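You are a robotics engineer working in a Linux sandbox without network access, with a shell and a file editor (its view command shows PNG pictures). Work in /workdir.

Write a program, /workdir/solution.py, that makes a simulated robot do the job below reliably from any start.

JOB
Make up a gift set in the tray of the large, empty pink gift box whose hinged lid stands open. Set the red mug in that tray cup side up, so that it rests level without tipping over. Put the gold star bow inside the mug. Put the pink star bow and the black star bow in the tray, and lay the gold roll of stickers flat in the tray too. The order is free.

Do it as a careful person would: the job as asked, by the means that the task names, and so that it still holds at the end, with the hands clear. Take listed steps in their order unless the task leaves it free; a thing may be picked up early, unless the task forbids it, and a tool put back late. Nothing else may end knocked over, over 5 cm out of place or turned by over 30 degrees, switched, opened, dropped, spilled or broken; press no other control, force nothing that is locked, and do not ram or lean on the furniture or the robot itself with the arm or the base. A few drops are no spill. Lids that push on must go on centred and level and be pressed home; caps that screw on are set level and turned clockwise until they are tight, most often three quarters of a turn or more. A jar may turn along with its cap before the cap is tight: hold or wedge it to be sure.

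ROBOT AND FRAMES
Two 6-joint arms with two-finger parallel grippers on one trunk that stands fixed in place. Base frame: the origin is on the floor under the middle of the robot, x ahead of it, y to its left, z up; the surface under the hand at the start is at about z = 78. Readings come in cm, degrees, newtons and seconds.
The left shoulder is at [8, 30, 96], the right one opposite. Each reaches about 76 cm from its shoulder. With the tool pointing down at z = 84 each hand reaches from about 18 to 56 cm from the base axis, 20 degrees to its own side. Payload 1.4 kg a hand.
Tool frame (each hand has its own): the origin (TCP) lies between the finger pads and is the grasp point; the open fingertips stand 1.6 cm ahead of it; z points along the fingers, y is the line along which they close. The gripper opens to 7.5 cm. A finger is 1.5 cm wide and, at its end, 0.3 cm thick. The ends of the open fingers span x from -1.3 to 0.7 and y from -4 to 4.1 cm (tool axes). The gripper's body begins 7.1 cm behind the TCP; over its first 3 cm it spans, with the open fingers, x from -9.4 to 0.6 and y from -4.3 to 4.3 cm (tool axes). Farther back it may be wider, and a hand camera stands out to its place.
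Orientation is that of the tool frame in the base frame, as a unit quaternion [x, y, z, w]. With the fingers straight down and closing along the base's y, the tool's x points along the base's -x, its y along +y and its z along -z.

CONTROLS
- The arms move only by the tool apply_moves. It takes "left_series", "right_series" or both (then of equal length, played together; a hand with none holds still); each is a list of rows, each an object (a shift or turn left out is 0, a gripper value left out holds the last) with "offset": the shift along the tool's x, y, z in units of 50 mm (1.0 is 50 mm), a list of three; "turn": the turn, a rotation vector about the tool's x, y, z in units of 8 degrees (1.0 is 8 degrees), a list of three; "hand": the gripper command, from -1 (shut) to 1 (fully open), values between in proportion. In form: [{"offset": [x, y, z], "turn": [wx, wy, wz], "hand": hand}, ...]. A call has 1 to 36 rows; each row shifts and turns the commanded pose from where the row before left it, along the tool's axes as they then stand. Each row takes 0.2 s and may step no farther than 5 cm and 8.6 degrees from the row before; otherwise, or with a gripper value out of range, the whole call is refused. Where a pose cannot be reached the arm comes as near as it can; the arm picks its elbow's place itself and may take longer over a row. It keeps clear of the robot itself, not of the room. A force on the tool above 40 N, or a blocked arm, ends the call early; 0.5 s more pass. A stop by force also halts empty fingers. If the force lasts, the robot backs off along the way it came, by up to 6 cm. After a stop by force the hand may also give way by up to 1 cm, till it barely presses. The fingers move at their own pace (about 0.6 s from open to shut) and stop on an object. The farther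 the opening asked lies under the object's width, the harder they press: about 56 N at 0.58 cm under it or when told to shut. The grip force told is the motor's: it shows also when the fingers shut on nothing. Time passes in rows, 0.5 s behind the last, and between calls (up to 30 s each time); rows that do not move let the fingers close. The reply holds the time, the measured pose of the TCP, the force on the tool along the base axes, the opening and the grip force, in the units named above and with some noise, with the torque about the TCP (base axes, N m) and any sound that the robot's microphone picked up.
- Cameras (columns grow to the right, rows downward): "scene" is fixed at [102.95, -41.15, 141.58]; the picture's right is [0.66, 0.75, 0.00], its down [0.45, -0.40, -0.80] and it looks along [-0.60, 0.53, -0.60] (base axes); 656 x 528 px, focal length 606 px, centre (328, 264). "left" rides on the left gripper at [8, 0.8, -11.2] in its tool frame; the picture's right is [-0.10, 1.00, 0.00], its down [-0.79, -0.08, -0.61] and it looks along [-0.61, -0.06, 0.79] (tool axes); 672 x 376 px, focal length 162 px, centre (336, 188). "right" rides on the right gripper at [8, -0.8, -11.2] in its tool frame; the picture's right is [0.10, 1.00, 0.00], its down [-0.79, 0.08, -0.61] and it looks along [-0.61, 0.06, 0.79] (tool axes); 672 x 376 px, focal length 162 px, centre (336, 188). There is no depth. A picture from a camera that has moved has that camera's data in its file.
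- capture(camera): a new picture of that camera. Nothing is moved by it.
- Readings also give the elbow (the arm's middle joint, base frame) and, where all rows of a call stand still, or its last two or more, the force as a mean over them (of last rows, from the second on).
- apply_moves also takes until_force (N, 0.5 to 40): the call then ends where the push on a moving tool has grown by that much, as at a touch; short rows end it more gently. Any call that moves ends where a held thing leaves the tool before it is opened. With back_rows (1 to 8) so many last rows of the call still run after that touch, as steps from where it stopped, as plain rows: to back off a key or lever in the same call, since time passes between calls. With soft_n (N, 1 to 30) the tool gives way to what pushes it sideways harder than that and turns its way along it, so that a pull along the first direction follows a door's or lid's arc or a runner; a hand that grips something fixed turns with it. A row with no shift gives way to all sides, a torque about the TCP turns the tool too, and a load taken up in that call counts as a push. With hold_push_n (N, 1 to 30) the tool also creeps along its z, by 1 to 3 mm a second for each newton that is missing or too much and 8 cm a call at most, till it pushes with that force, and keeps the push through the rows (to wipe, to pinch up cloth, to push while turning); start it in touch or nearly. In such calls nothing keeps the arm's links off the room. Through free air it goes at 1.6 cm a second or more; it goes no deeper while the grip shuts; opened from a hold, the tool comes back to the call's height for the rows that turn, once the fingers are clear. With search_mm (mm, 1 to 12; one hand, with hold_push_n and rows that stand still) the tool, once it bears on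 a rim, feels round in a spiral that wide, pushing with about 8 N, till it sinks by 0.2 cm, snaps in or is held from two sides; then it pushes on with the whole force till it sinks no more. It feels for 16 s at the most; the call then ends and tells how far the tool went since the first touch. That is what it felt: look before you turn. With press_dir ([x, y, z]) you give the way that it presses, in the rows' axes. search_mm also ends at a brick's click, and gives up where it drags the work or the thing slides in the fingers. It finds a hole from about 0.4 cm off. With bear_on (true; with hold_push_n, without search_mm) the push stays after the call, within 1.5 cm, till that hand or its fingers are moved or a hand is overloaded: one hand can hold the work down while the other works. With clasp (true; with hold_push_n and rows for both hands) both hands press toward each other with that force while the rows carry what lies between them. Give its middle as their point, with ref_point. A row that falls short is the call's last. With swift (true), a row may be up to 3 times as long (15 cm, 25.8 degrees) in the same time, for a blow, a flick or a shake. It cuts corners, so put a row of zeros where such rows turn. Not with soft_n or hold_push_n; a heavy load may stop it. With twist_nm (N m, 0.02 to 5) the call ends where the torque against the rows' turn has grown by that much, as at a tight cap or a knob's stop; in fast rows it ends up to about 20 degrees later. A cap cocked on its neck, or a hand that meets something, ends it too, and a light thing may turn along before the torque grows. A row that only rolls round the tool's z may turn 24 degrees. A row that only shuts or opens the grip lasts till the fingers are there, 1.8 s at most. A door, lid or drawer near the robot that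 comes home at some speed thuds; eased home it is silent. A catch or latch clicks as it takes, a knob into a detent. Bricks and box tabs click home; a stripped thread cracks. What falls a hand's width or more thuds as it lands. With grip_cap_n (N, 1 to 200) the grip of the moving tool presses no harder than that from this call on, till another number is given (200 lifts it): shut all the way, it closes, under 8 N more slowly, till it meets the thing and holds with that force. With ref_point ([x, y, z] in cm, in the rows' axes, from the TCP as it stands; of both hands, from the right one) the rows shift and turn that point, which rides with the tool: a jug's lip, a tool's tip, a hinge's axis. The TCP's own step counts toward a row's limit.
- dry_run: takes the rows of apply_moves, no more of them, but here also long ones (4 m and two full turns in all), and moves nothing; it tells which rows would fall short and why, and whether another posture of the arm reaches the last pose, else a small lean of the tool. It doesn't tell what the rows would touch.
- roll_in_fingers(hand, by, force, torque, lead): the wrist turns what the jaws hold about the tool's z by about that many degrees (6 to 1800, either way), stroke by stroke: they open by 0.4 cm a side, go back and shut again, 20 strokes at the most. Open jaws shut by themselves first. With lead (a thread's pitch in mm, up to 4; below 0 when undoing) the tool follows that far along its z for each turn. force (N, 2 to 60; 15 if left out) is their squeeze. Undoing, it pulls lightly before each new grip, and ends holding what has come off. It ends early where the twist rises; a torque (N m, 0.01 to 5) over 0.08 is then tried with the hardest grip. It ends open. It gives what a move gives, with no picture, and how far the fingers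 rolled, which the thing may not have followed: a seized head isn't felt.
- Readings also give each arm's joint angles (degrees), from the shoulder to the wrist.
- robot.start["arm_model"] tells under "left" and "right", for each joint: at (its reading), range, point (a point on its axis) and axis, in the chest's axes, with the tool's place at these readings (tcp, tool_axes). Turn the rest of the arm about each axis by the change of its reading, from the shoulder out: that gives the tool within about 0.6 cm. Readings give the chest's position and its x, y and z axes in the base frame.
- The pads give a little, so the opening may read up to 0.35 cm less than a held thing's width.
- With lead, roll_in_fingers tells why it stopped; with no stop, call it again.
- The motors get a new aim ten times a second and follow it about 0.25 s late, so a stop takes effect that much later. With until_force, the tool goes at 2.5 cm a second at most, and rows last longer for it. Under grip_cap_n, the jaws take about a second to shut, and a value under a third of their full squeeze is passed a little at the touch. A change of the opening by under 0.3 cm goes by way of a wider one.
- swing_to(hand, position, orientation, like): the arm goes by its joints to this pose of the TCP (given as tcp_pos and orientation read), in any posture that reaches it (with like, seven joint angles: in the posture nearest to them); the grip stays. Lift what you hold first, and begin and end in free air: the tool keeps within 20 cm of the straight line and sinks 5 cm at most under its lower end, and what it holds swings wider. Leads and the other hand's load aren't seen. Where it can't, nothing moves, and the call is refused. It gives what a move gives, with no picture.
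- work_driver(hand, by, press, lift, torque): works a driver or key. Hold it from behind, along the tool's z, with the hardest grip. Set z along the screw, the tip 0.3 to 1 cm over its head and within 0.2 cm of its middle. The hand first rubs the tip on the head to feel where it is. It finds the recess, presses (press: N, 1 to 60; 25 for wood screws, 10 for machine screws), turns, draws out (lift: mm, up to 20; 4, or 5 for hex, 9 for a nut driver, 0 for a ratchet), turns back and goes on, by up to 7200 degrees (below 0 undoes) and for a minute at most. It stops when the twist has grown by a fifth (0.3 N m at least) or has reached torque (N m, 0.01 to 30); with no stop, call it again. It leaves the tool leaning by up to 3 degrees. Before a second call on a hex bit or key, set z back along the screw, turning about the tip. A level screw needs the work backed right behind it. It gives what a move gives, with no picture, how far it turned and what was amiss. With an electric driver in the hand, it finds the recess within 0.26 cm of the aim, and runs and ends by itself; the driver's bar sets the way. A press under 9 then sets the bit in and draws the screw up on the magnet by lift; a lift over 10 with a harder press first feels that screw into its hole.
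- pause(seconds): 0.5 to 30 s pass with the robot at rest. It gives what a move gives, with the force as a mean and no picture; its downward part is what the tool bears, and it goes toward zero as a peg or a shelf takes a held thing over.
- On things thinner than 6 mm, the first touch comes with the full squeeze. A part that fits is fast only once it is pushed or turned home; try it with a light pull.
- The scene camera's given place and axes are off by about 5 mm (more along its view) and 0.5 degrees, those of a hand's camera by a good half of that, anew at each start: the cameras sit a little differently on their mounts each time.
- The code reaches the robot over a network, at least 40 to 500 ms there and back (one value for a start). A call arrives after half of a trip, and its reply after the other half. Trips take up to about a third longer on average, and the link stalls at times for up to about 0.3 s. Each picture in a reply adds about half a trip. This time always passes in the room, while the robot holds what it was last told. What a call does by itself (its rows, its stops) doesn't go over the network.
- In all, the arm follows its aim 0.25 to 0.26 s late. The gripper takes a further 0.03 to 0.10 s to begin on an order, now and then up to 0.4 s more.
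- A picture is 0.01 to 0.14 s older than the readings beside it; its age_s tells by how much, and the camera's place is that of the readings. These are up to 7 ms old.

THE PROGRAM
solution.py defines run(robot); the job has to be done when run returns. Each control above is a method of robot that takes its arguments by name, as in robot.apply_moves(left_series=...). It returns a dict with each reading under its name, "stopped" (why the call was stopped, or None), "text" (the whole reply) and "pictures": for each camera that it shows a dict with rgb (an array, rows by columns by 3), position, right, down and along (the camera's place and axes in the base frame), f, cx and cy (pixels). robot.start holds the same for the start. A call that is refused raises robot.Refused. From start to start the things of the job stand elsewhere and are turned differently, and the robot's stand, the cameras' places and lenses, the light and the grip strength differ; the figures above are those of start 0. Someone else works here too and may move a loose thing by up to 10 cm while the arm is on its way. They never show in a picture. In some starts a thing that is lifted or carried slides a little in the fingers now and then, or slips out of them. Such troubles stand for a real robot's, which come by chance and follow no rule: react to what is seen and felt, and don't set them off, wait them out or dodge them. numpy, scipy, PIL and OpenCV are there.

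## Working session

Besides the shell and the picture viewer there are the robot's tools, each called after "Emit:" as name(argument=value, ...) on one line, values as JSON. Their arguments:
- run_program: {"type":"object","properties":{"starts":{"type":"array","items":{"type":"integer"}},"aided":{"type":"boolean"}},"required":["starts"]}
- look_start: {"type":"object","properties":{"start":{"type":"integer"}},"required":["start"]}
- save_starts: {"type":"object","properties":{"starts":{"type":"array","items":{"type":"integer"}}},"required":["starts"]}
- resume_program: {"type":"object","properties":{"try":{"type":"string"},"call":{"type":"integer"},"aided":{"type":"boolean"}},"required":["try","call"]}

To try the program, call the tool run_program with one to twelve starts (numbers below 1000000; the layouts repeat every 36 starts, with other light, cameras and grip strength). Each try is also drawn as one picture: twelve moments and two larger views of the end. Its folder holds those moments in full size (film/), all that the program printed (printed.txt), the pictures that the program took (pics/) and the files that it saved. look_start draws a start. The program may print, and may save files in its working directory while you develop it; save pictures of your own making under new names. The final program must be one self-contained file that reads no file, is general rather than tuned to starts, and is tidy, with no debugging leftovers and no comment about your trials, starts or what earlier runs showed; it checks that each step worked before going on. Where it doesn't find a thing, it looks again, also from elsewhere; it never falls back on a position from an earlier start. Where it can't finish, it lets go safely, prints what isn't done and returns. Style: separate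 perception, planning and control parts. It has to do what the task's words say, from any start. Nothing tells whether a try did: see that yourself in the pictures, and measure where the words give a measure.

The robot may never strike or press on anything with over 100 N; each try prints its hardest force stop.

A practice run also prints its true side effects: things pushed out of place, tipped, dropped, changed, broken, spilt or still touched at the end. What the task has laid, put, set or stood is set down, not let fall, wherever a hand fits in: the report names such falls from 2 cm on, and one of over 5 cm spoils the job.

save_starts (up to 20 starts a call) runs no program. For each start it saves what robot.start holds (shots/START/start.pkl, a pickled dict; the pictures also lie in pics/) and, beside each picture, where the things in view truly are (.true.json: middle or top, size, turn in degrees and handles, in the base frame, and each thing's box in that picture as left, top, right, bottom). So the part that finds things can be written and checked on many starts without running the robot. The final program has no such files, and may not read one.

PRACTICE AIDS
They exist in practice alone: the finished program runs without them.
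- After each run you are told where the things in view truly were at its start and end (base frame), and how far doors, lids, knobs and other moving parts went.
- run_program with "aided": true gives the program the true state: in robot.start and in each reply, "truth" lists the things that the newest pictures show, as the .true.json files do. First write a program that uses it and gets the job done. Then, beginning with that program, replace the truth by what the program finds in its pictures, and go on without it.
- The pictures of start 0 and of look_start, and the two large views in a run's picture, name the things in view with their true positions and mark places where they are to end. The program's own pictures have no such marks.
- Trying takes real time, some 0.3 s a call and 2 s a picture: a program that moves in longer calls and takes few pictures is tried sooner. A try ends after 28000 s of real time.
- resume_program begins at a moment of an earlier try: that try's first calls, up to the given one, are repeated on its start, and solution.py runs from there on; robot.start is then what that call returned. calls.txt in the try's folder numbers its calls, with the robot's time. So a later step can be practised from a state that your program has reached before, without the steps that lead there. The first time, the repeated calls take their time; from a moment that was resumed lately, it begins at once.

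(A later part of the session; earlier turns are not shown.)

```bash
cd /workdir && wc -l src/*.py && cat src/p3_planning.py
```

```text
    94 src/dev.py
    47 src/p0_head.py
   235 src/p1_geom.py
   324 src/p2a_perception.py
   296 src/p2b_things.py
   310 src/p2c_world.py
   571 src/p3_planning.py
   182 src/p4_control.py
   379 src/p5_job.py
  2438 total


# ======================================================================================
# Planning
# ======================================================================================

@dataclass(frozen=True)
class Handling:
    """How the fingers take a thing."""
    tip_height: float   # of the fingertips over the thing's foot
    approach: float     # opening on the way down
    widths: tuple       # openings that tell that it is held
    release: float      # opening to let go
    force: float
    slant: float        # how far off level it may be set down


HANDLING = {
    MUG: Handling(7.0, 3.2, (0.15, 1.8), 2.4, 200.0, 0.0),
    ROLL: Handling(0.9, FULL_OPENING, (5.7, 6.8), FULL_OPENING, 30.0, 15.0),
    **{bow: Handling(0.4, FULL_OPENING, (4.2, 5.5), 6.0, 25.0, 30.0) for bow in BOWS},
}
FINGERTIPS = np.array([[-0.9, 0.0, 1.6], [0.6, 0.0, 1.6]])
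TILTS = np.array([-15.0, 0, 10, 20, 25, 30, 35, 40, 45, 50, 55, 60, 65, 70, 75])
YAWS = np.array([-90.0, -60, -40, -20, 0, 20, 40, 60, 90])
TRAVEL_Z = 91.5
TRAIL = 2.5   # by which the hand may hang under its aim while it rises or draws back
MUG_SLANT = 9.0   # from which the mug rights itself, if it has swung in the fingers and cannot be set down level
STOP_COST = 1.5
ROOMY = 8.0
# Heights over the tray's floor at which a small thing may be let go where the hand cannot get lower, and their costs.
DROPS, DROP_COSTS = (0.0, 1.0, 1.65, 3.0), (0.0, 0.9, 2.2, 16.0)


@dataclass
class Grip:
    """A thing in the fingers."""
    name: str
    side: str
    pose: Pose   # of the thing, in the tool frame
    rim: int     # which side of the mug is pinched

    def spheres(self):
        kind = KINDS[self.name]
        rings = [at_height((kind.radius - 0.9) * RIM[::9], z) for z in np.arange(0.9, kind.height, 3.8)]
        return np.column_stack([self.pose.outward(np.vstack(rings)), np.full(8 * len(rings), 0.9)])


@dataclass
class Move:
    """One hand takes one thing to a place in the tray, on the table or over the mug."""
    name: str
    side: str
    axes: np.ndarray   # of the tool as it takes the thing
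    rim: int
    goal: str
    wish: Pose         # of the thing as it is set down
    cost: float


# ---- Room and reach ------------------------------------------------------------------

def room(world, points, ignore=()):
    """The distance from points to the nearest thing, wall or part of the robot's stand, up to ROOMY."""
    posts = POSTS + [(pose.p, KINDS[name].radius, pose.p[2] + KINDS[name].height)
                     for name, pose in world.things.items() if name not in ignore]
    if MUG in world.things and "handle" not in ignore:
        bearings = world.handle_bearings()
        bearings = bearings[np.unique(np.linspace(0, len(bearings) - 1, 8).astype(int))]
        on_handle = world.things[MUG].outward(handle_points(bearings)[:, :4].reshape(-1, 3))
        posts += [(point, 0.6, point[2] + 0.6) for point in on_handle]
    if world.fallen and MUG not in ignore:
        radius = KINDS[MUG].radius
        posts += [(middle, radius, middle[2] + radius) for middle in world.fallen.outward(np.outer((2.0, 7.5), UP))]
    flat = points.reshape(-1, 3)
    x, y, z = np.ascontiguousarray(flat.T, np.float32)
    distance = np.full(len(flat), ROOMY)

    def near(low, high):
        low, high = np.float32(low - ROOMY), np.float32(high + ROOMY)
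        return np.flatnonzero((z < high[2]) & (x > low[0]) & (x < high[0]) & (y > low[1]) & (y < high[1]))

    for frame, half in world.slabs():
        extent = np.abs(frame.R) @ half
        index = near(frame.p - extent, frame.p + extent)
        distance[index] = np.minimum(distance[index], slab_distance(flat[index], frame, half))
    for foot, radius, top in posts:
        index = near(foot - radius, at_height(foot + radius, top))
        distance[index] = np.minimum(distance[index], post_distance(flat[index], foot, radius, top))
    return distance.reshape(points.shape[:-1])


def clearance(world, poses, spheres, ignore=()):
    """The least gap round spheres that ride on the tool. The table counts for those behind the fingers."""
    centres = poses.outward(spheres[:, :3])
    gap = room(world, centres, ignore)
    gap = np.where(spheres[:, 2] < -5.0, np.minimum(gap, centres[..., 2] - TABLE_Z - 0.3), gap)
    return (gap - spheres[:, 3]).min(-1)


def gap_cost(gap):
    return np.where(gap < 0.1, np.inf, 3.0 * ramp(gap, 2.2, 0.4) ** 2 + 20.0 * ramp(gap, 0.5, 0.1))


def reach_cost(calibration, poses):
    joints, spare = inverse_kinematics(calibration.side, calibration.read(poses))
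    margin = np.minimum(joints - JOINT_LOW, JOINT_HIGH - joints).min(-1)
    cost = 1.5 * ramp(spare, 3.2, 0.6) ** 2 + 5.0 * ramp(spare, 0.8, LEAST_SPARE) + ramp(margin, 10.0, 0.0) ** 2
    return np.where((spare < LEAST_SPARE) | (margin < 0.0), np.inf, cost)


# ---- Poses at a thing ----------------------------------------------------------------

def rim_sides(name):
    return np.array([1, -1] if name == MUG else [0])


def rim_depths():
    """For each of TILTS, how deep the fingers can straddle the mug's wall before the inner one meets the rim."""
    z = np.linspace(FINGER[0, 0], -4.0, 57)
    edges = np.vstack([np.column_stack([np.interp(-z, -FINGER[:, 0], FINGER[:, k]), 0 * z, z]) for k in (1, 2)])
    ahead, _, height = np.moveaxis(tool_axes(0.0, TILTS) @ (edges - GRIP_POINT).T, 1, 0)
    return np.where(np.abs(ahead) > 2.6, height - height.min(1, keepdims=True), np.inf).min(1)


RIM_DEPTHS = rim_depths()
SHALLOWNESS = (np.maximum(2.2 - RIM_DEPTHS, 0.0) / 1.1) ** 3


def tip_height(name, axes):
    """Of the fingertips over the foot of a thing that they hold."""
    if name != MUG:
        return HANDLING[name].tip_height
    tilt = np.degrees(np.arctan2(-axes[..., 2, 0], -axes[..., 2, 2]))
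    return np.maximum(HANDLING[MUG].tip_height, KINDS[MUG].height - np.interp(tilt, TILTS, RIM_DEPTHS))


def grasp_pose(name, foot, axes, rim):
    """The tool with these axes about a thing that stands on `foot`; the mug is pinched at its rim."""
    beside = (KINDS[MUG].radius - MUG_WALL / 2) * np.asarray(rim)[..., None] * axes[..., 1]
    height = foot[..., 2] + tip_height(name, axes) - (axes[..., 2, :] @ FINGERTIPS.T).min(-1)
    return Pose(at_height(foot + beside - axes @ GRIP_POINT, height), axes)


def first_grip(name, side, tool, pose, rim):
    """The grip on a thing that stands at `pose`, once the pads have squared it between them."""
    held = Pose(tool.p, tool_axes(*tool_angles(tool.R)[:2])).inverse() @ pose
    held.p[1] = -rim * (KINDS[MUG].radius - MUG_WALL / 2)
    return Grip(name, side, held, rim)


def setting_pose(world, grip, foot, axes):
    """The tool with these axes where the held thing's foot is at `foot`, or as low as the ground allows."""
    kind = KINDS[grip.name]
    lowest = (np.vstack([grip.pose.outward(kind.radius * RIM), FINGERTIPS]) @ axes[2]).min()
    height = max(foot[2] - axes[2] @ grip.pose.p, world.on_ground(foot)[2] - lowest)
    return Pose(at_height(foot - axes @ grip.pose.outward(UP * min(kind.height / 2, 1.5)), height), axes)


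def levelled(axes, grip):
    """The nearest axes of the tool at which the held thing is upright."""
    up = axes @ grip.pose.R[:, 2]
    return from_vector(unit(np.cross(up, UP)) * np.degrees(np.arccos(np.clip(up[2], -1, 1)))) @ axes


def hover(name, pose):
    """Straight over a grasp, with the fingertips just clear of the thing's top."""
    return pose.shifted(np.multiply.outer(KINDS[name].height - tip_height(name, pose.R) + 1.3, UP))


def above(world, calibration, name, poses, feet):
    """Where the tool comes down from: high enough to look, and to lift a thing over the tray's wall.

    Near the end of the arm's reach, that is a little closer to the shoulder for small things.
    """
    rise = np.where(world.in_tray(feet) & (feet[..., 2] < TABLE_Z + 2), BOX_HEIGHT + 1.8, 3.0)
    tops = Pose(at_height(poses.p, np.maximum(poses.p[..., 2] + rise, TRAVEL_Z)), poses.R)
    if name == MUG:
        return tops
    joints, spare = inverse_kinematics(calibration.side, calibration.read(tops))
    pull = np.clip(3.0 - spare, 0.0, 0.3 * (tops.p[..., 2] - poses.p[..., 2]))
    return tops.shifted(-pull[..., None] * heading(joints[..., 0]))


def rate_poses(world, calibration, name, feet, opening, ignore):
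    """The cost of having the tool at a thing on each of `feet`, indexed [foot, yaw, tilt, rim side].

    The tool's yaw is counted from the arm's own bearing to the thing.
    """
    side, rims = calibration.side, rim_sides(name)
    cost = np.full((len(feet), len(YAWS), len(TILTS), len(rims)), np.inf)
    farthest = 52.0 + 26.0 * np.sin(np.radians(TILTS)) * np.cos(np.radians(YAWS[:, None])) + 3.0 * (name == MUG)
    index = np.nonzero((apart(feet, SWING_AXIS[side])[:, None, None, None] < farthest[..., None]) & (cost > 0))
    feet, yaw, tilt = feet[index[0]], YAWS[index[1]], TILTS[index[2]]
    poses = grasp_pose(name, feet, tool_axes(bearing(feet - SWING_AXIS[side]) + yaw, tilt), rims[index[3]])
    total = ((tilt - 20) / 40) ** 2 + 0.6 * (yaw / 60) ** 2
    if name == MUG:
        total += np.where(world.in_tray(feet), 4.0, 1.5) * SHALLOWNESS[index[2]]
    tops = above(world, calibration, name, poses, feet)
    total += np.maximum(reach_cost(calibration, poses), reach_cost(calibration, tops))
    alive = np.isfinite(total)
    total[alive] += gap_cost(clearance(world, poses[alive], gripper_spheres(opening), ignore))
    alive = np.isfinite(total) & ~world.in_tray(feet) & (feet[:, 2] < TABLE_Z + 2)
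    if name != MUG and alive.any():
        swept = grid((-1.0, 0.5), np.linspace(-1, 1, 17) * (FULL_OPENING / 2 + 0.4), (1.4,))
        swept = swept[np.abs(swept[:, 1]) > KINDS[name].radius]
        total[alive] += 2.0 * world.clutter_at(poses[alive].outward(swept)).mean(-1)
    cost[index] = total
    return cost


def grasp_cost(world, calibration, name, pose):
    gap = clearance(world, pose, gripper_spheres(HANDLING[name].approach), (name,))
    return reach_cost(calibration, pose) + gap_cost(gap)


def option_axes(side, foot, yaw, tilt):
    """The tool's axes for indices of `rate_poses`."""
    return tool_axes(bearing(foot - SWING_AXIS[side]) + YAWS[yaw], TILTS[tilt])


def slanted(name, held):
    """The costs of holding a thing at each tilt, if it need not stay quite level."""
    slant = np.abs(TILTS - TILTS[:, None]) / (HANDLING[name].slant + 1.0)
    return (held[:, :, None] + np.where(slant > 1, np.inf, slant ** 2)[..., None]).min(1)


def only(shape, *index):
    """Costs that allow just one choice."""
    costs = np.full(shape, np.inf)
    costs[index] = 0.0
    return costs


class Places:
    """The ways in which one hand can take a thing from each of several spots, or set it down there.

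    Costs of its standing are indexed [spot, turn] and costs of its being held [turn, tilt, rim side];
    the turn of a held thing counts from the tool's yaw. Only the mug, with its handle, has more than one turn.
    """

    def __init__(self, world, calibration, name, spots, goal=None):
        self.name, self.side, self.spots = name, calibration.side, spots
        self.turns = np.arange(len(RIM) if name == MUG else 1)
        self.yaws = self.turn_of(bearing(spots - SWING_AXIS[self.side])[:, None] + YAWS)
        self.standing = np.zeros((len(spots), len(self.turns)))
        self.holding = np.zeros((len(self.turns), 1, len(rim_sides(name))))
        if goal is None:
            self.cost = rate_poses(world, calibration, name, spots, HANDLING[name].approach, (name,))
            axes = tool_axes(bearing(spots[0] - SWING_AXIS[self.side]) + YAWS[:, None], TILTS)
            for missed in world.missed_axes(name):
                self.cost += 5.0 * ramp((axes * missed).sum((-2, -1)), 2.5, 3.0)[..., None]
            return
        ignore = (name, MUG, "handle") if MUG in (name, goal) else (name,)
        self.cost = rate_poses(world, calibration, name, spots, HANDLING[name].release, ignore)
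        if goal != MUG:
            gap = room(world, spots + UP, ignore) - KINDS[name].radius
            drop = np.interp(spots[:, 2] - world.on_ground(spots)[:, 2], DROPS, DROP_COSTS)
            self.standing += (gap_cost(gap - 0.2) + drop)[:, None]
        if name == MUG:
            handles = bearing(RIM)[:, None] + world.handle_bearings()
            gaps = room(world, spots[:, None, None] + handle_points(bearing(RIM))[:, [2, 3, 5]], ignore).min(-1)
            self.standing += gap_cost(gaps[:, self.turn_of(handles)].min(-1) - 1.0)
            from_pinch = np.abs(wrap(handles[..., None] - 90.0 * rim_sides(name))).min(1)
            self.holding += np.where(from_pinch < 50.0, np.inf, 0.0)[:, None] if goal == TABLE else 0.0

    def turn_of(self, degrees):
        return np.rint(np.asarray(degrees) * len(RIM) / 360.0).astype(int) % len(self.turns)

    def to_hand(self, standing):
        """The least costs of being held, given those of standing here."""
        turns = (self.turns + self.yaws[..., None]) % len(self.turns)
        ways = np.take_along_axis((standing + self.standing)[:, None], turns, 2)
        return (ways[..., None, None] + self.cost[:, :, None]).min((0, 1))

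    def from_hand(self, held):
        """The least costs of standing here, given those of being held."""
        ways = held[(self.turns - self.yaws[..., None]) % len(self.turns)]
        return (ways + self.cost[:, :, None]).min((1, 3, 4)) + self.standing

    def hand_spheres(self, spot):
        """The room that the hand takes at these spots, in its best pose there."""
        yaw, tilt, rim = np.unravel_index(self.cost[spot].reshape(len(spot), -1).argmin(1), self.cost.shape[1:])
        feet, spheres = self.spots[spot], gripper_spheres(HANDLING[self.name].release)
        poses = grasp_pose(self.name, feet, option_axes(self.side, feet, yaw, tilt), rim_sides(self.name)[rim])
        return np.dstack([poses.outward(spheres[:, :3]), np.tile(spheres[:, 3], (len(spot), 1))])


# ---- Choosing moves ------------------------------------------------------------------

def goal_spots(world, name, goal):
    """Places for a thing's foot: over the mug's mouth, on the tray's floor or on bare table."""
    radius = KINDS[name].radius
    if goal == MUG:
        return world.things[MUG].outward(UP * (KINDS[MUG].height + 0.5))[None]
    if goal == TRAY:
        limits = BOX_HALF - BOX_WALL - radius - 0.9
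        spots = grid(*(np.linspace(-limit, limit, int(limit / 0.7) + 1) for limit in limits))
        spots = world.box.outward(at_height(spots, TRAY_FLOOR))
        far = from_shoulders(spots) > 57.0
        return np.vstack([spots] + [spots[far] + drop * UP for drop in DROPS[1:] if name != MUG])
    spots = at_height(grid(np.arange(24.0, 66.0, 3.0), np.arange(-51.0, 52.0, 3.0)), TABLE_Z)
    size = 2 * int((radius + 2.0) / CELL) + 1
    near = cv2.dilate(world.clutter, cv2.getStructuringElement(cv2.MORPH_ELLIPSE, (size, size)))
    free = (world.clutter_at(spots, near) < 0.3) & world.surely_table(spots) & ~world.in_tray(spots)
    return spots[free & (room(world, spots + UP, (name,)) > radius + 2.0)]


class Routes:
    """The best ways of bringing a thing to each spot where it may end.

    A way is one move, or more with stops on the table, where the hand or the grip changes.
    """

    def __init__(self, world, calibrations, name, stop_cost):
        self.name, self.thing = name, world.things[name]
        self.goal = MUG if name == GOLD_BOW else TRAY
        spots, stops = goal_spots(world, name, self.goal), goal_spots(world, name, TABLE)
        self.picks = [Places(world, calibration, name, self.thing.p[None]) for calibration in calibrations]
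        self.ends = [Places(world, calibration, name, spots, self.goal) for calibration in calibrations]
        start = only(self.picks[0].standing.shape, 0, self.picks[0].turn_of(bearing(self.thing.R[:, 0])))
        held = [slanted(name, pick.to_hand(start)) for pick in self.picks]
        totals = [self._arrive(self.ends, held).min(-1)]
        if len(stops) and totals[0].min() > 0.5 + stop_cost:
            self.halts = [Places(world, calibration, name, stops, TABLE) for calibration in calibrations]
            self.first_stop = self._arrive(self.halts, held).min(0)
            for _ in range(2):
                standing = self._arrive(self.halts, held).min(0) + stop_cost
                held = [slanted(name, halt.to_hand(standing) + halt.holding) for halt in self.halts]
                totals.append(self._arrive(self.ends, held).min(-1))
        totals = np.vstack(totals)
        order = np.argsort(totals.min(0))[:300]
        self.index = order[np.isfinite(totals.min(0)[order])]
        self.spots, self.costs = spots[self.index], totals.min(0)[self.index]
        self.stops, self.hands = np.divmod(totals.argmin(0)[self.index], len(calibrations))

    @staticmethod
    def _arrive(places, held):
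        return np.array([place.from_hand(costs) for place, costs in zip(places, held)])

    def hand_spheres(self):
        return np.array([end.hand_spheres(self.index) for end in self.ends])[self.hands, np.arange(len(self.index))]

    def first_move(self, choice):
        """The move that begins the way to one of the spots."""
        name, goal, places = self.name, self.goal, self.ends
        ahead = only(places[0].standing.shape, self.index[choice])
        for _ in range(self.stops[choice]):
            held = [slanted(name, place.to_hand(ahead)) + halt.holding for place, halt in zip(places, self.halts)]
            goal, places, ahead = TABLE, self.halts, self._arrive(self.halts, held).min(0)
        if goal == TABLE:
            ahead = only(ahead.shape, *np.unravel_index((self.first_stop + ahead).argmin(), ahead.shape))
        spot, facing = np.unravel_index(ahead.argmin(), ahead.shape)
        now = self.picks[0].turn_of(bearing(self.thing.R[:, 0]))
        costs = np.array([pick.cost[0] + slanted(name, place.to_hand(ahead))[(now - pick.yaws[0]) % len(pick.turns)]
                          for pick, place in zip(self.picks, places)])
        hand, yaw, tilt, rim = np.unravel_index(costs.argmin(), costs.shape)
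        side = self.picks[hand].side
        return Move(name, side, option_axes(side, self.thing.p, yaw, tilt), rim_sides(name)[rim], goal,
                    Pose(places[hand].spots[spot], turn(2, bearing(RIM[facing]))), self.costs[choice])


def share_tray(routes):
    """Gives each thing, in the order of their coming, a spot of its own; returns the move for the first."""
    chosen, totals = np.zeros((1, 0), int), np.zeros(1)
    for count, route in enumerate(routes):
        hands = route.hand_spheres()
        cost = totals[:, None] + route.costs + 0.05 * route.costs ** 2
        for k, other in enumerate(routes[:count]):
            kind, taken = KINDS[other.name], np.unique(chosen[:, k])
            crowding = np.zeros((len(other.spots), len(route.spots)))
            for index, foot in zip(taken, other.spots[taken]):
                between = apart(foot, route.spots) - KINDS[route.name].radius - kind.radius - 0.5
                beside = post_distance(hands[..., :3], foot, kind.radius, TABLE_Z + TRAY_FLOOR + kind.height)
                crowding[index] = gap_cost(np.minimum(between, (beside - hands[..., 3]).min(1) - 0.3))
            cost += np.minimum(crowding, 60.0)[chosen[:, k]]
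        best = np.argsort(cost, axis=None)[:20000]
        earlier, spot = np.unravel_index(best, cost.shape)
        chosen, totals = np.column_stack([chosen[earlier], spot]), cost.ravel()[best]
    return routes[0].first_move(chosen[0, 0])


def hemmed_in(world, calibrations, name):
    """Whether a thing would be much easier to take with the others gone."""
    foot, opening = world.things[name].p[None], HANDLING[name].approach
    now, alone = (min(rate_poses(world, calibration, name, foot, opening, ignore).min() for calibration in calibrations)
                  for ignore in ((name,), (*KINDS, "handle") if name != MUG else tuple(KINDS)))
    return now > alone + 2.0


def plan_move(world, calibrations):
    """The next move, with the things taken in their order as far as they can be moved well; or None."""
    names, routes = [name for name in world.undone() if name in world.things], []
    for name in sorted(names, key=lambda name: hemmed_in(world, calibrations, name)):
        if name == GOLD_BOW and (routes or MUG not in world.things):
            continue
        route = Routes(world, calibrations, name, STOP_COST * 3 ** world.stops_made[name])
        if len(route.spots) and name == GOLD_BOW:
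            return route.first_move(0)
        if len(route.spots):
            routes.append(route)
    return share_tray(routes) if routes else None


def plan_landing(world, calibration, grip, tool, goal, wish):
    """The foot's place and the tool's pose for setting down what is held, near the pose `wish`; or None."""
    name, spots = grip.name, goal_spots(world, grip.name, goal)
    if goal != MUG and wish is not None:
        spots = np.vstack([wish.p, spots])
    if not len(spots):
        return None
    places = Places(world, calibration, name, spots, goal)
    level = levelled(tool.R, grip)
    level_yaw, level_tilt, _ = tool_angles(level)
    yaws = bearing(spots - SWING_AXIS[places.side])[:, None] + YAWS
    facing = bearing(level @ grip.pose.R[:, 0]) - level_yaw + yaws
    cost = np.take_along_axis(places.standing, places.turn_of(facing), 1)
    if wish is None:
        cost += 0.1 * apart(spots, tool.p)[:, None]
    else:
        cost += 2.0 * length(spots - wish.p)[:, None]
        if name == MUG and goal == TABLE:
            cost += (wrap(facing - bearing(wish.R[:, 0])) / 15.0) ** 2
    if name == MUG:
        tilts = np.clip(level_tilt, TILTS - 2.5, TILTS + 2.5)
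        slants = np.where(np.abs(tilts - level_tilt) > MUG_SLANT, np.inf, np.abs(tilts - level_tilt))
    else:
        tilts = TILTS
        slants = slanted(name, only((1, len(TILTS), 1), 0, np.abs(TILTS - level_tilt).argmin()))[0, :, 0]
    cost = cost[..., None] + slants + places.cost[..., list(rim_sides(name)).index(grip.rim)]
    spot, yaw, tilt = np.unravel_index(cost.argmin(), cost.shape)
    if not np.isfinite(cost[spot, yaw, tilt]):
        return None
    return spots[spot], setting_pose(world, grip, spots[spot], tool_axes(yaws[spot, yaw], tilts[tilt]))


# ---- Standing the mug up again -------------------------------------------------------

@dataclass
class Righting:
    """One hand pinches the rim of the fallen mug and swings it up about the edge of its foot."""
    side: str
    hold: Pose     # of the tool, in the mug's frame
    rim: int
    twist: float   # by which the mug is turned about the upright on the way
    draw: float    # by which its foot is drawn toward where its mouth was
    cost: float


def swung_up(mug, twist, draw, shares):
    """The poses of the fallen mug at these shares of its way up."""
    way, radius = bearing(mug.R[:, 2]), KINDS[MUG].radius
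    axes = turn(2, way + twist * shares) @ turn(1, 90.0 * (1.0 - shares))
    edge = mug.outward((radius, 0.0, 0.0)) + (draw * shares)[..., None] * heading(way)
    return Pose(edge - radius * axes[..., 0], axes)


def before_mouth(mug, hold):
    """The tool's poses on its way to the fallen mug's rim: high up, and just outside its mouth."""
    outside = mug @ hover(MUG, hold).shifted(0.7 * UP)
    return Pose(at_height(outside.p, np.maximum(outside.p[..., 2] + 3.0, TRAVEL_Z)), outside.R), outside


def plan_righting(world, calibration):
    """The best way for one hand to stand the mug up; its cost is infinite if there is none."""
    pinch, tilt, rim = grid(np.arange(80, 281, 10), np.arange(len(TILTS)), rim_sides(MUG)).astype(int).T
    holds = grasp_pose(MUG, np.zeros(3), tool_axes(pinch - 90.0 * rim, TILTS[tilt]), rim)
    spheres = gripper_spheres(HANDLING[MUG].approach)

    def rate(poses):
        return reach_cost(calibration, poses) + gap_cost(clearance(world, poses, spheres, (MUG,)))

    cost = np.max([rate(poses) for poses in (world.fallen @ holds, *before_mouth(world.fallen, holds))], 0)
    cost += 6.0 * SHALLOWNESS[tilt] + 20.0 * (np.abs(wrap(pinch[:, None] - world.handle_bearings())).min(1) < 50.0)
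    index = np.argsort(cost)[:80]
    twist, draw = grid(np.arange(-90.0, 91.0, 30.0), (0.0, 8.0)).T
    mugs = swung_up(world.fallen, twist[:, None], draw[:, None], np.linspace(0.2, 1.0, 5))
    gap = room(world, mugs.p[:, -1] + UP, (MUG,)) - KINDS[MUG].radius
    cost = (cost[index, None] + rate(mugs @ holds[index, None, None]).max(-1)
            + np.minimum(gap_cost(gap), 30.0) + (twist / 60) ** 2 + 0.3 * draw)
    hold, way = np.unravel_index(cost.argmin(), cost.shape)
    return Righting(calibration.side, holds[index[hold]], rim[index[hold]], twist[way], draw[way], cost[hold, way])


# ---- Ways through the air ------------------------------------------------------------

def within_reach(side, poses):
    """The poses, drawn toward the shoulder as far as is needed to reach them."""
    for _ in range(3):
        joints, spare = inverse_kinematics(side, poses)
        poses = poses.shifted(heading(joints[..., 0]) * np.minimum(spare - LEAST_SPARE - 0.01, 0.0)[..., None])
    return poses


def plan_travel(world, calibration, start, goal, spheres):
    """A way from one raised pose to another that swings round the shoulder and rises as it must; or None.

    It keeps its distance also where the hand hangs under it, and all the more the farther it is from its ends.
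    """
    side, axis = calibration.side, SWING_AXIS[calibration.side]
    ends = []
    for pose in (start, goal):
        swing, (yaw, tilt, bank) = bearing(pose.p - axis), tool_angles(pose.R)
        ends.append([swing, apart(pose.p, axis), pose.p[2], wrap(yaw - swing), tilt, bank])
    progress = np.linspace(0.0, 1.0, 61)
    best, best_cost = None, np.inf
    for height, ease, pull in grid((0.0, 95.0, 98.0, 101.0), (0.1, 0.35), (0.0, 6.0, -6.0)):
        middle = np.minimum(ramp(progress, 0.0, ease), ramp(progress, 1.0, 1.0 - ease))
        along = ramp(progress, 0.1, 0.9) if height and ease < 0.2 else progress
        swing, radius, z, yaw, tilt, bank = (ends[0] + along[:, None] * np.subtract(ends[1], ends[0])).T
        z = z + middle * np.maximum(height - z, 0.0)
        radius = radius - pull * np.sin(np.pi * along)
        path = Pose(at_height(axis + radius[:, None] * heading(swing), z), tool_axes(swing + yaw, tilt, bank))
        read = within_reach(side, calibration.read(path))
        path = Pose(read.p + calibration.shift, path.R)
        gap, low = (clearance(world, path.shifted(-drop * UP), spheres, (world.held,)) for drop in (0.0, TRAIL))
        if gap.min() < min(0.5, gap[0] - 0.1, gap[-1] - 0.1):
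            continue
        gap = np.minimum(gap, low)
        wanted = np.minimum(gap[0] + 0.3 * apart(path.p, start.p), gap[-1] + 0.3 * apart(path.p, goal.p))
        cost = (10.0 * (np.minimum(wanted, 2.0) - gap).max() + 10.0 * (ramp(gap, 3.0, 0.0) ** 2).mean()
                + np.minimum(reach_cost(calibration, path[4:-4]), 20.0).mean()
                + 0.02 * length(np.diff(path.p, axis=0)).sum())
        if cost < best_cost:
            best, best_cost = path, cost
    return best


def plan_journey(world, calibration, start, goal, spheres):
    """One free way to a raised pose, or two by way of a pose high in front of the shoulder; or none."""
    path = plan_travel(world, calibration, start, goal, spheres)
    if path is not None:
        return [path]
    via = raised_pose(calibration.side, 0.0, 36.0, 0.0, tool_angles(start.R)[1]).shifted(4.0 * UP)
    paths = [plan_travel(world, calibration, *ends, spheres) for ends in ((start, via), (via, goal))]
    return [] if any(path is None for path in paths) else paths


def outward(side, swing):
    """A swing counted away from the robot's middle, as a bearing."""
    return swing if side == "left" else -swing


def raised_pose(side, swing, radius, yaw, tilt):
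    """The hand well over all things, at a bearing and a distance from its shoulder."""
    return Pose(at_height(SWING_AXIS[side] + radius * heading(swing), 97.0), tool_axes(swing + yaw, tilt))


def plan_viewpoint(world, calibration, point, most_slant):
    """The cost and the pose of having the hand's camera look down on a point.

    For a far point the hand is rolled, so that the long side of the picture reaches back under it.
    """
    swing = bearing(point - SWING_AXIS[calibration.side])
    ahead, z, yaw, tilt, roll = grid(np.arange(-24.0, 1.0, 2.0), np.arange(92.0, 117.0, 4.0), YAWS, TILTS,
                                     (-90.0, 0.0, 90.0)).T
    axes = tool_axes(swing + yaw, tilt) @ turn(2, roll)
    places = point + ahead[:, None] * heading(swing) - axes @ calibration.mount.p
    poses = Pose(at_height(places, z), axes)
    eyes = poses @ calibration.mount
    sight = point - eyes.p
    right, down, along = np.einsum("nij,ni->jn", eyes.R, sight)
    in_view = (np.abs(right) < 1.55 * along) & (np.abs(down + 0.58 * along) < 0.33 * along)
    slant = np.degrees(np.arctan2(length(sight[:, :2]), -sight[:, 2]))
    cost = (slant / 12) ** 2 + ((sight[:, 2] + 22.0) / 10) ** 2 + (right / np.maximum(along, 1.0)) ** 2
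    cost[~in_view | (slant > most_slant)] = np.inf
    cost += reach_cost(calibration, poses) + 0.5 * (yaw / 60) ** 2 + np.abs(roll) / 90
    alive = np.isfinite(cost)
    if alive.any():
        cost[alive] += gap_cost(clearance(world, poses[alive], gripper_spheres(FULL_OPENING)) - 2.0)
    return cost.min(), poses[cost.argmin()]
```

```bash
cd /workdir && cat src/p1_geom.py && cat src/p0_head.py
```

```text
# ======================================================================================
# Geometry
# ======================================================================================

def turn(axis, degrees):
    """Rotation matrices about base axis 0, 1 or 2, for any array of angles."""
    angle = np.radians(np.asarray(degrees, float))
    i, j = (axis + 1) % 3, (axis + 2) % 3
    matrix = np.zeros(angle.shape + (3, 3))
    matrix[..., axis, axis] = 1.0
    matrix[..., i, i] = matrix[..., j, j] = np.cos(angle)
    matrix[..., j, i] = np.sin(angle)
    matrix[..., i, j] = -np.sin(angle)
    return matrix


def from_vector(degrees):
    return Rotation.from_rotvec(degrees, degrees=True).as_matrix()


def to_vector(matrix):
    return Rotation.from_matrix(matrix).as_rotvec(degrees=True)


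def wrap(degrees):
    return (np.asarray(degrees) + 180.0) % 360.0 - 180.0


def bearing(vector):
    vector = np.asarray(vector)
    return np.degrees(np.arctan2(vector[..., 1], vector[..., 0]))


def heading(degrees):
    """Level unit vectors."""
    angle = np.radians(np.asarray(degrees, float))
    return np.stack([np.cos(angle), np.sin(angle), np.zeros_like(angle)], -1)


def length(vectors):
    return np.linalg.norm(vectors, axis=-1)


def apart(first, second):
    """Distance as seen from above."""
    return length(first[..., :2] - second[..., :2])


def unit(vectors):
    return vectors / np.maximum(length(vectors), 1e-9)[..., None]


def ramp(values, low, high):
    return np.clip((values - low) / (high - low), 0.0, 1.0)


def grid(*axes):
    """All combinations of the given values, one to a row."""
    return np.stack([part.ravel() for part in np.meshgrid(*axes, indexing="ij")], -1).astype(float)


def at_height(xy, z):
    xy = np.asarray(xy, float)[..., :2]
    return np.concatenate([xy, np.broadcast_to(np.asarray(z, float)[..., None], xy.shape[:-1] + (1,))], -1)


@dataclass
class Pose:
    """A place and the axes that go with it; both may be arrays of several."""
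    p: np.ndarray
    R: np.ndarray

    def __getitem__(self, index):
        return Pose(self.p[index], self.R[index])

    def __matmul__(self, other):
        """A pose given in this frame, in the base frame."""
        return Pose(self.p + (self.R @ other.p[..., None])[..., 0], self.R @ other.R)

    def inverse(self):
        return Pose(-self.p @ self.R, self.R.T)

    def shifted(self, shift):
        p = self.p + shift
        return Pose(p, np.broadcast_to(self.R, p.shape + (3,)))

    def outward(self, points):
        """Points given in this frame, in the base frame."""
        points = np.asarray(points, float)
        if points.ndim == 1:
            return self.p + self.R @ points
        return self.p[..., None, :] + points @ np.swapaxes(self.R, -1, -2)

    def inward(self, points):
        """Points given in the base frame, in this (single) frame."""
        return (points - self.p) @ self.R


def box_slabs():
    """The box's walls, lid and flap in its own frame, each as (frame, half sizes)."""
    (depth, width), thin = BOX_HALF, BOX_WALL / 2
    middle, high = (BOX_HEIGHT + BOX_FOOT) / 2, (BOX_HEIGHT - BOX_FOOT) / 2
    slabs = []
    for sign in (1, -1):
        slabs.append((Pose(np.array([sign * (depth - thin), 0, middle]), np.eye(3)), (thin, width, high)))
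        slabs.append((Pose(np.array([0, sign * (width - thin), middle]), np.eye(3)), (depth, thin, high)))
    hinge, width = Pose(np.array([depth + thin, 0, BOX_HEIGHT]), turn(1, LID_LEAN)), width + LID_OVERHANG
    slabs.append((Pose(hinge.outward([0, 0, LID_LENGTH / 2]), hinge.R), (thin, width, LID_LENGTH / 2)))
    slabs.append((Pose(hinge.outward([-LID_FLAP / 2, 0, LID_LENGTH]), hinge.R), (LID_FLAP / 2, width, thin)))
    return [(frame, np.array(half)) for frame, half in slabs]


BOX_SLABS = box_slabs()

# The arms. Joint vectors are (swing, shoulder, elbow, wrist pitch, wrist lean, roll).
SWING_AXIS = {"left": np.array([6.0, 30.0, 0.0]), "right": np.array([6.0, -30.0, 0.0])}
SHOULDER_OUT, SHOULDER_Z = 2.0, 96.0
UPPER_ARM, FOREARM, WRIST_LINK = 26.4, 25.21, 7.38
ELBOW_STRAIGHT = 13.77
LEAST_SPARE = 0.45   # of the arm's length: when it is stretched further, friction reads as a great force
WRIST_IN_TOOL = np.array([-4.4, 0.0, -16.65])
JOINT_LOW = np.array([-140.0, -88.0, 0.0, -88.0, -88.0, -118.0])
JOINT_HIGH = np.array([140.0, 118.0, 175.0, 88.0, 88.0, 118.0])
FINGERS_DOWN = np.diag([-1.0, 1.0, -1.0])
FULL_OPENING = 7.5


def from_shoulders(points):
    """Distance from the nearer arm's swing axis."""
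    return np.min([apart(points, axis) for axis in SWING_AXIS.values()], 0)


def tool_axes(yaw, tilt, bank=0.0):
    """Fingers down, tipped toward the bearing `yaw` by `tilt`; with no bank they close along a level line."""
    return turn(2, yaw) @ turn(1, -np.asarray(tilt, float)) @ turn(0, bank) @ FINGERS_DOWN


def tool_angles(axes):
    """The yaw, tilt and bank of `tool_axes`."""
    return Rotation.from_matrix(axes @ FINGERS_DOWN).as_euler("ZYX", degrees=True) * [1, -1, 1]


def inverse_kinematics(side, pose):
    """Joint angles for tool poses, and the length of arm to spare (below zero: out of reach)."""
    wrist = pose.outward(WRIST_IN_TOOL) - SWING_AXIS[side]
    swing = bearing(wrist)
    m = turn(2, -swing) @ pose.R @ FINGERS_DOWN
    pitch = np.pi + np.arctan2(m[..., 0, 2], m[..., 2, 2])
    lean = -np.arcsin(np.clip(m[..., 1, 2], -1, 1))
    roll = np.arctan2(m[..., 1, 0], m[..., 1, 1])
    out = length(wrist[..., :2]) - SHOULDER_OUT - WRIST_LINK * np.sin(pitch)
    up = wrist[..., 2] - SHOULDER_Z - WRIST_LINK * np.cos(pitch)
    span = np.hypot(out, up)
    bend = np.arccos(np.clip((span ** 2 - UPPER_ARM ** 2 - FOREARM ** 2) / (2 * UPPER_ARM * FOREARM), -1, 1))
    shoulder = np.arctan2(out, up) - np.arctan2(FOREARM * np.sin(bend), UPPER_ARM + FOREARM * np.cos(bend))
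    elbow = bend + np.radians(ELBOW_STRAIGHT)
    angles = [np.radians(swing), shoulder, elbow, pitch - shoulder - elbow, lean, roll]
    return np.degrees(np.stack(angles, -1)), UPPER_ARM + FOREARM - span


def arm_points(side, joints):
    """Shoulder, elbow, wrist pitch joint and wrist middle."""
    ahead = heading(joints[..., 0])
    points = [SWING_AXIS[side] + SHOULDER_OUT * ahead + SHOULDER_Z * UP]
    slants = np.cumsum(joints[..., 1:4], -1) - [0.0, ELBOW_STRAIGHT, 0.0]
    for k, link in enumerate((UPPER_ARM, FOREARM, WRIST_LINK)):
        slant = np.radians(slants[..., k, None])
        points.append(points[-1] + link * (np.sin(slant) * ahead + np.cos(slant) * UP))
    return np.stack(points, -2)


def wrist_axes(joints):
    pitch = joints[..., 1:4].sum(-1) - 180.0
    return turn(2, joints[..., 0]) @ turn(1, pitch) @ turn(0, joints[..., 4]) @ turn(2, joints[..., 5]) @ FINGERS_DOWN


# A finger's cross-sections in the tool frame: z, the least and the greatest x, thickness.
FINGER = np.array([[1.6, -0.9, 0.6, 0.3], [-0.5, -3.0, 0.7, 0.7], [-2.3, -4.6, 0.7, 1.3],
                   [-4.1, -6.6, 0.7, 1.95], [-5.3, -10.0, 0.7, 2.3], [-6.8, -10.0, 0.7, 2.3]])
GRIPPER_BODY = np.array([[-10.4, -5.0, -9.0], [0.8, 5.0, -6.2]])
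CAMERA_IN_TOOL = np.array([8.6, 0.0, -11.9])
GRIP_POINT = np.array([-0.3, 0.0, 0.6])


def finger_corners(opening, sign):
    """The four corners of each cross-section of one finger, in the tool frame."""
    return np.array([[[x, sign * (opening / 2 + y), z] for x in (low, high) for y in (0, thick)]
                     for z, low, high, thick in FINGER])


def chain(first, last, radius, spacing):
    """Spheres (x, y, z, radius) along a line."""
    count = int(np.ceil(length(np.subtract(last, first)) / spacing)) + 1
    return np.column_stack([np.linspace(first, last, count), np.full(count, radius)])


def gripper_spheres(opening):
    """Spheres that stand for the fingers, the gripper's body, the wrist and the hand camera."""
    spheres = []
    for z in (1.3, 0.4, -0.6, -1.8, -3.2, -4.7, -6.2):
        low, high, thick = (np.interp(-z, -FINGER[:, 0], FINGER[:, k]) for k in (1, 2, 3))
        radius = max(0.3, thick / 2)
        for sign in (1, -1):
            y = sign * (opening / 2 + thick - radius)
            spheres.append(chain((high - radius, y, z), (low + radius, y, z), radius, 4.5))
    spheres += [chain((x, -3.0, -8.0), (x, 3.0, -8.0), 1.6, 3.0) for x in (-0.8, -8.8)]
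    spheres.append([[-4.4, 0, -12, 3.6], [-4.4, 0, -17, 3.6], [-10, 0, -17.5, 5.0]])
    spheres.append(chain((0, 0, -11.8), CAMERA_IN_TOOL - (2, 0, 0), 0.9, 1.7))
    spheres += [[[*(CAMERA_IN_TOOL + (0, y, 0)), 1.6]] for y in (-0.8, 0.8)]
    return np.vstack(spheres)


# The robot's own beam, and its shoulders and mast as posts (place, radius, top).
BEAM = (Pose(np.array([5.6, 0.0, 83.0]), np.eye(3)), np.array([10.8, 43.0, 3.3]))
POSTS = [(SWING_AXIS["left"], 5.5, 104.0), (SWING_AXIS["right"], 5.5, 104.0), (np.zeros(3), 5.0, 170.0)]


def slab_distance(points, frame, half):
    return length(np.maximum(np.abs(frame.inward(points)) - half, 0.0))


def post_distance(points, foot, radius, top):
    beside = np.maximum(apart(points, foot) - radius, 0.0)
    return np.hypot(beside, np.maximum(points[..., 2] - top, 0.0))


def slab_depth(origin, rays, frame, half):
    """How many ray lengths away each ray meets a slab (infinite if it does not)."""
    start, way = frame.inward(origin), rays @ frame.R
    way = np.where(np.abs(way) < 1e-9, 1e-9, way)
    low, high = (-half - start) / way, (half - start) / way
    enter, leave = np.minimum(low, high).max(-1), np.maximum(low, high).min(-1)
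    return np.where((enter < leave) & (enter > 0), enter, np.inf)
"""Make up a gift set: mug, sticker roll and two bows into the tray, the gold bow into the mug.

Parts: geometry, perception, planning, control, and the job that ties them together.
Lengths are in cm and angles in degrees, in the base frame unless said otherwise.
"""
from copy import copy
from dataclasses import dataclass, field

import cv2
import numpy as np
from scipy.ndimage import gaussian_filter1d
from scipy.spatial import ConvexHull
from scipy.spatial.transform import Rotation

TABLE_Z = 78.0
UP = np.array([0.0, 0.0, 1.0])
SIDES = ("left", "right")

# The gift box, in its own frame: x from the front wall to the hinge, y across, z up from the table.
BOX_HALF = np.array([12.58, 17.27])
BOX_FOOT, BOX_HEIGHT = 0.15, 7.0
BOX_WALL = 0.27
TRAY_FLOOR, TRAY_LINING = 0.3, 0.5
LID_LEAN, LID_LENGTH, LID_FLAP, LID_OVERHANG = 35.2, 25.4, 3.8, 0.1


@dataclass(frozen=True)
class Kind:
    """A round thing of the job."""
    radius: float
    height: float
    reach: float   # from a shoulder, beyond which no hand could take it off the table


BOX, MUG, ROLL = "pink gift box", "red mug", "gold roll of stickers"
GOLD_BOW, PINK_BOW, BLACK_BOW = "gold star bow", "pink star bow", "black star bow"
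BOWS = (GOLD_BOW, PINK_BOW, BLACK_BOW)
KINDS = {
    MUG: Kind(3.9, 9.5, 78.0),
    ROLL: Kind(3.2, 3.0, 72.0),
    GOLD_BOW: Kind(2.55, 1.9, 71.0),
    BLACK_BOW: Kind(2.55, 1.9, 71.0),
    PINK_BOW: Kind(2.55, 1.9, 71.0),
}
MUG_WALL = 0.4
# Middle line of the mug's handle: distance from the mug's axis, height over its foot.
HANDLE = np.array([[4.5, 7.9], [5.6, 7.8], [6.6, 7.1], [7.2, 5.8], [7.0, 4.5], [6.3, 3.4], [5.3, 2.7], [4.4, 2.4]])
```

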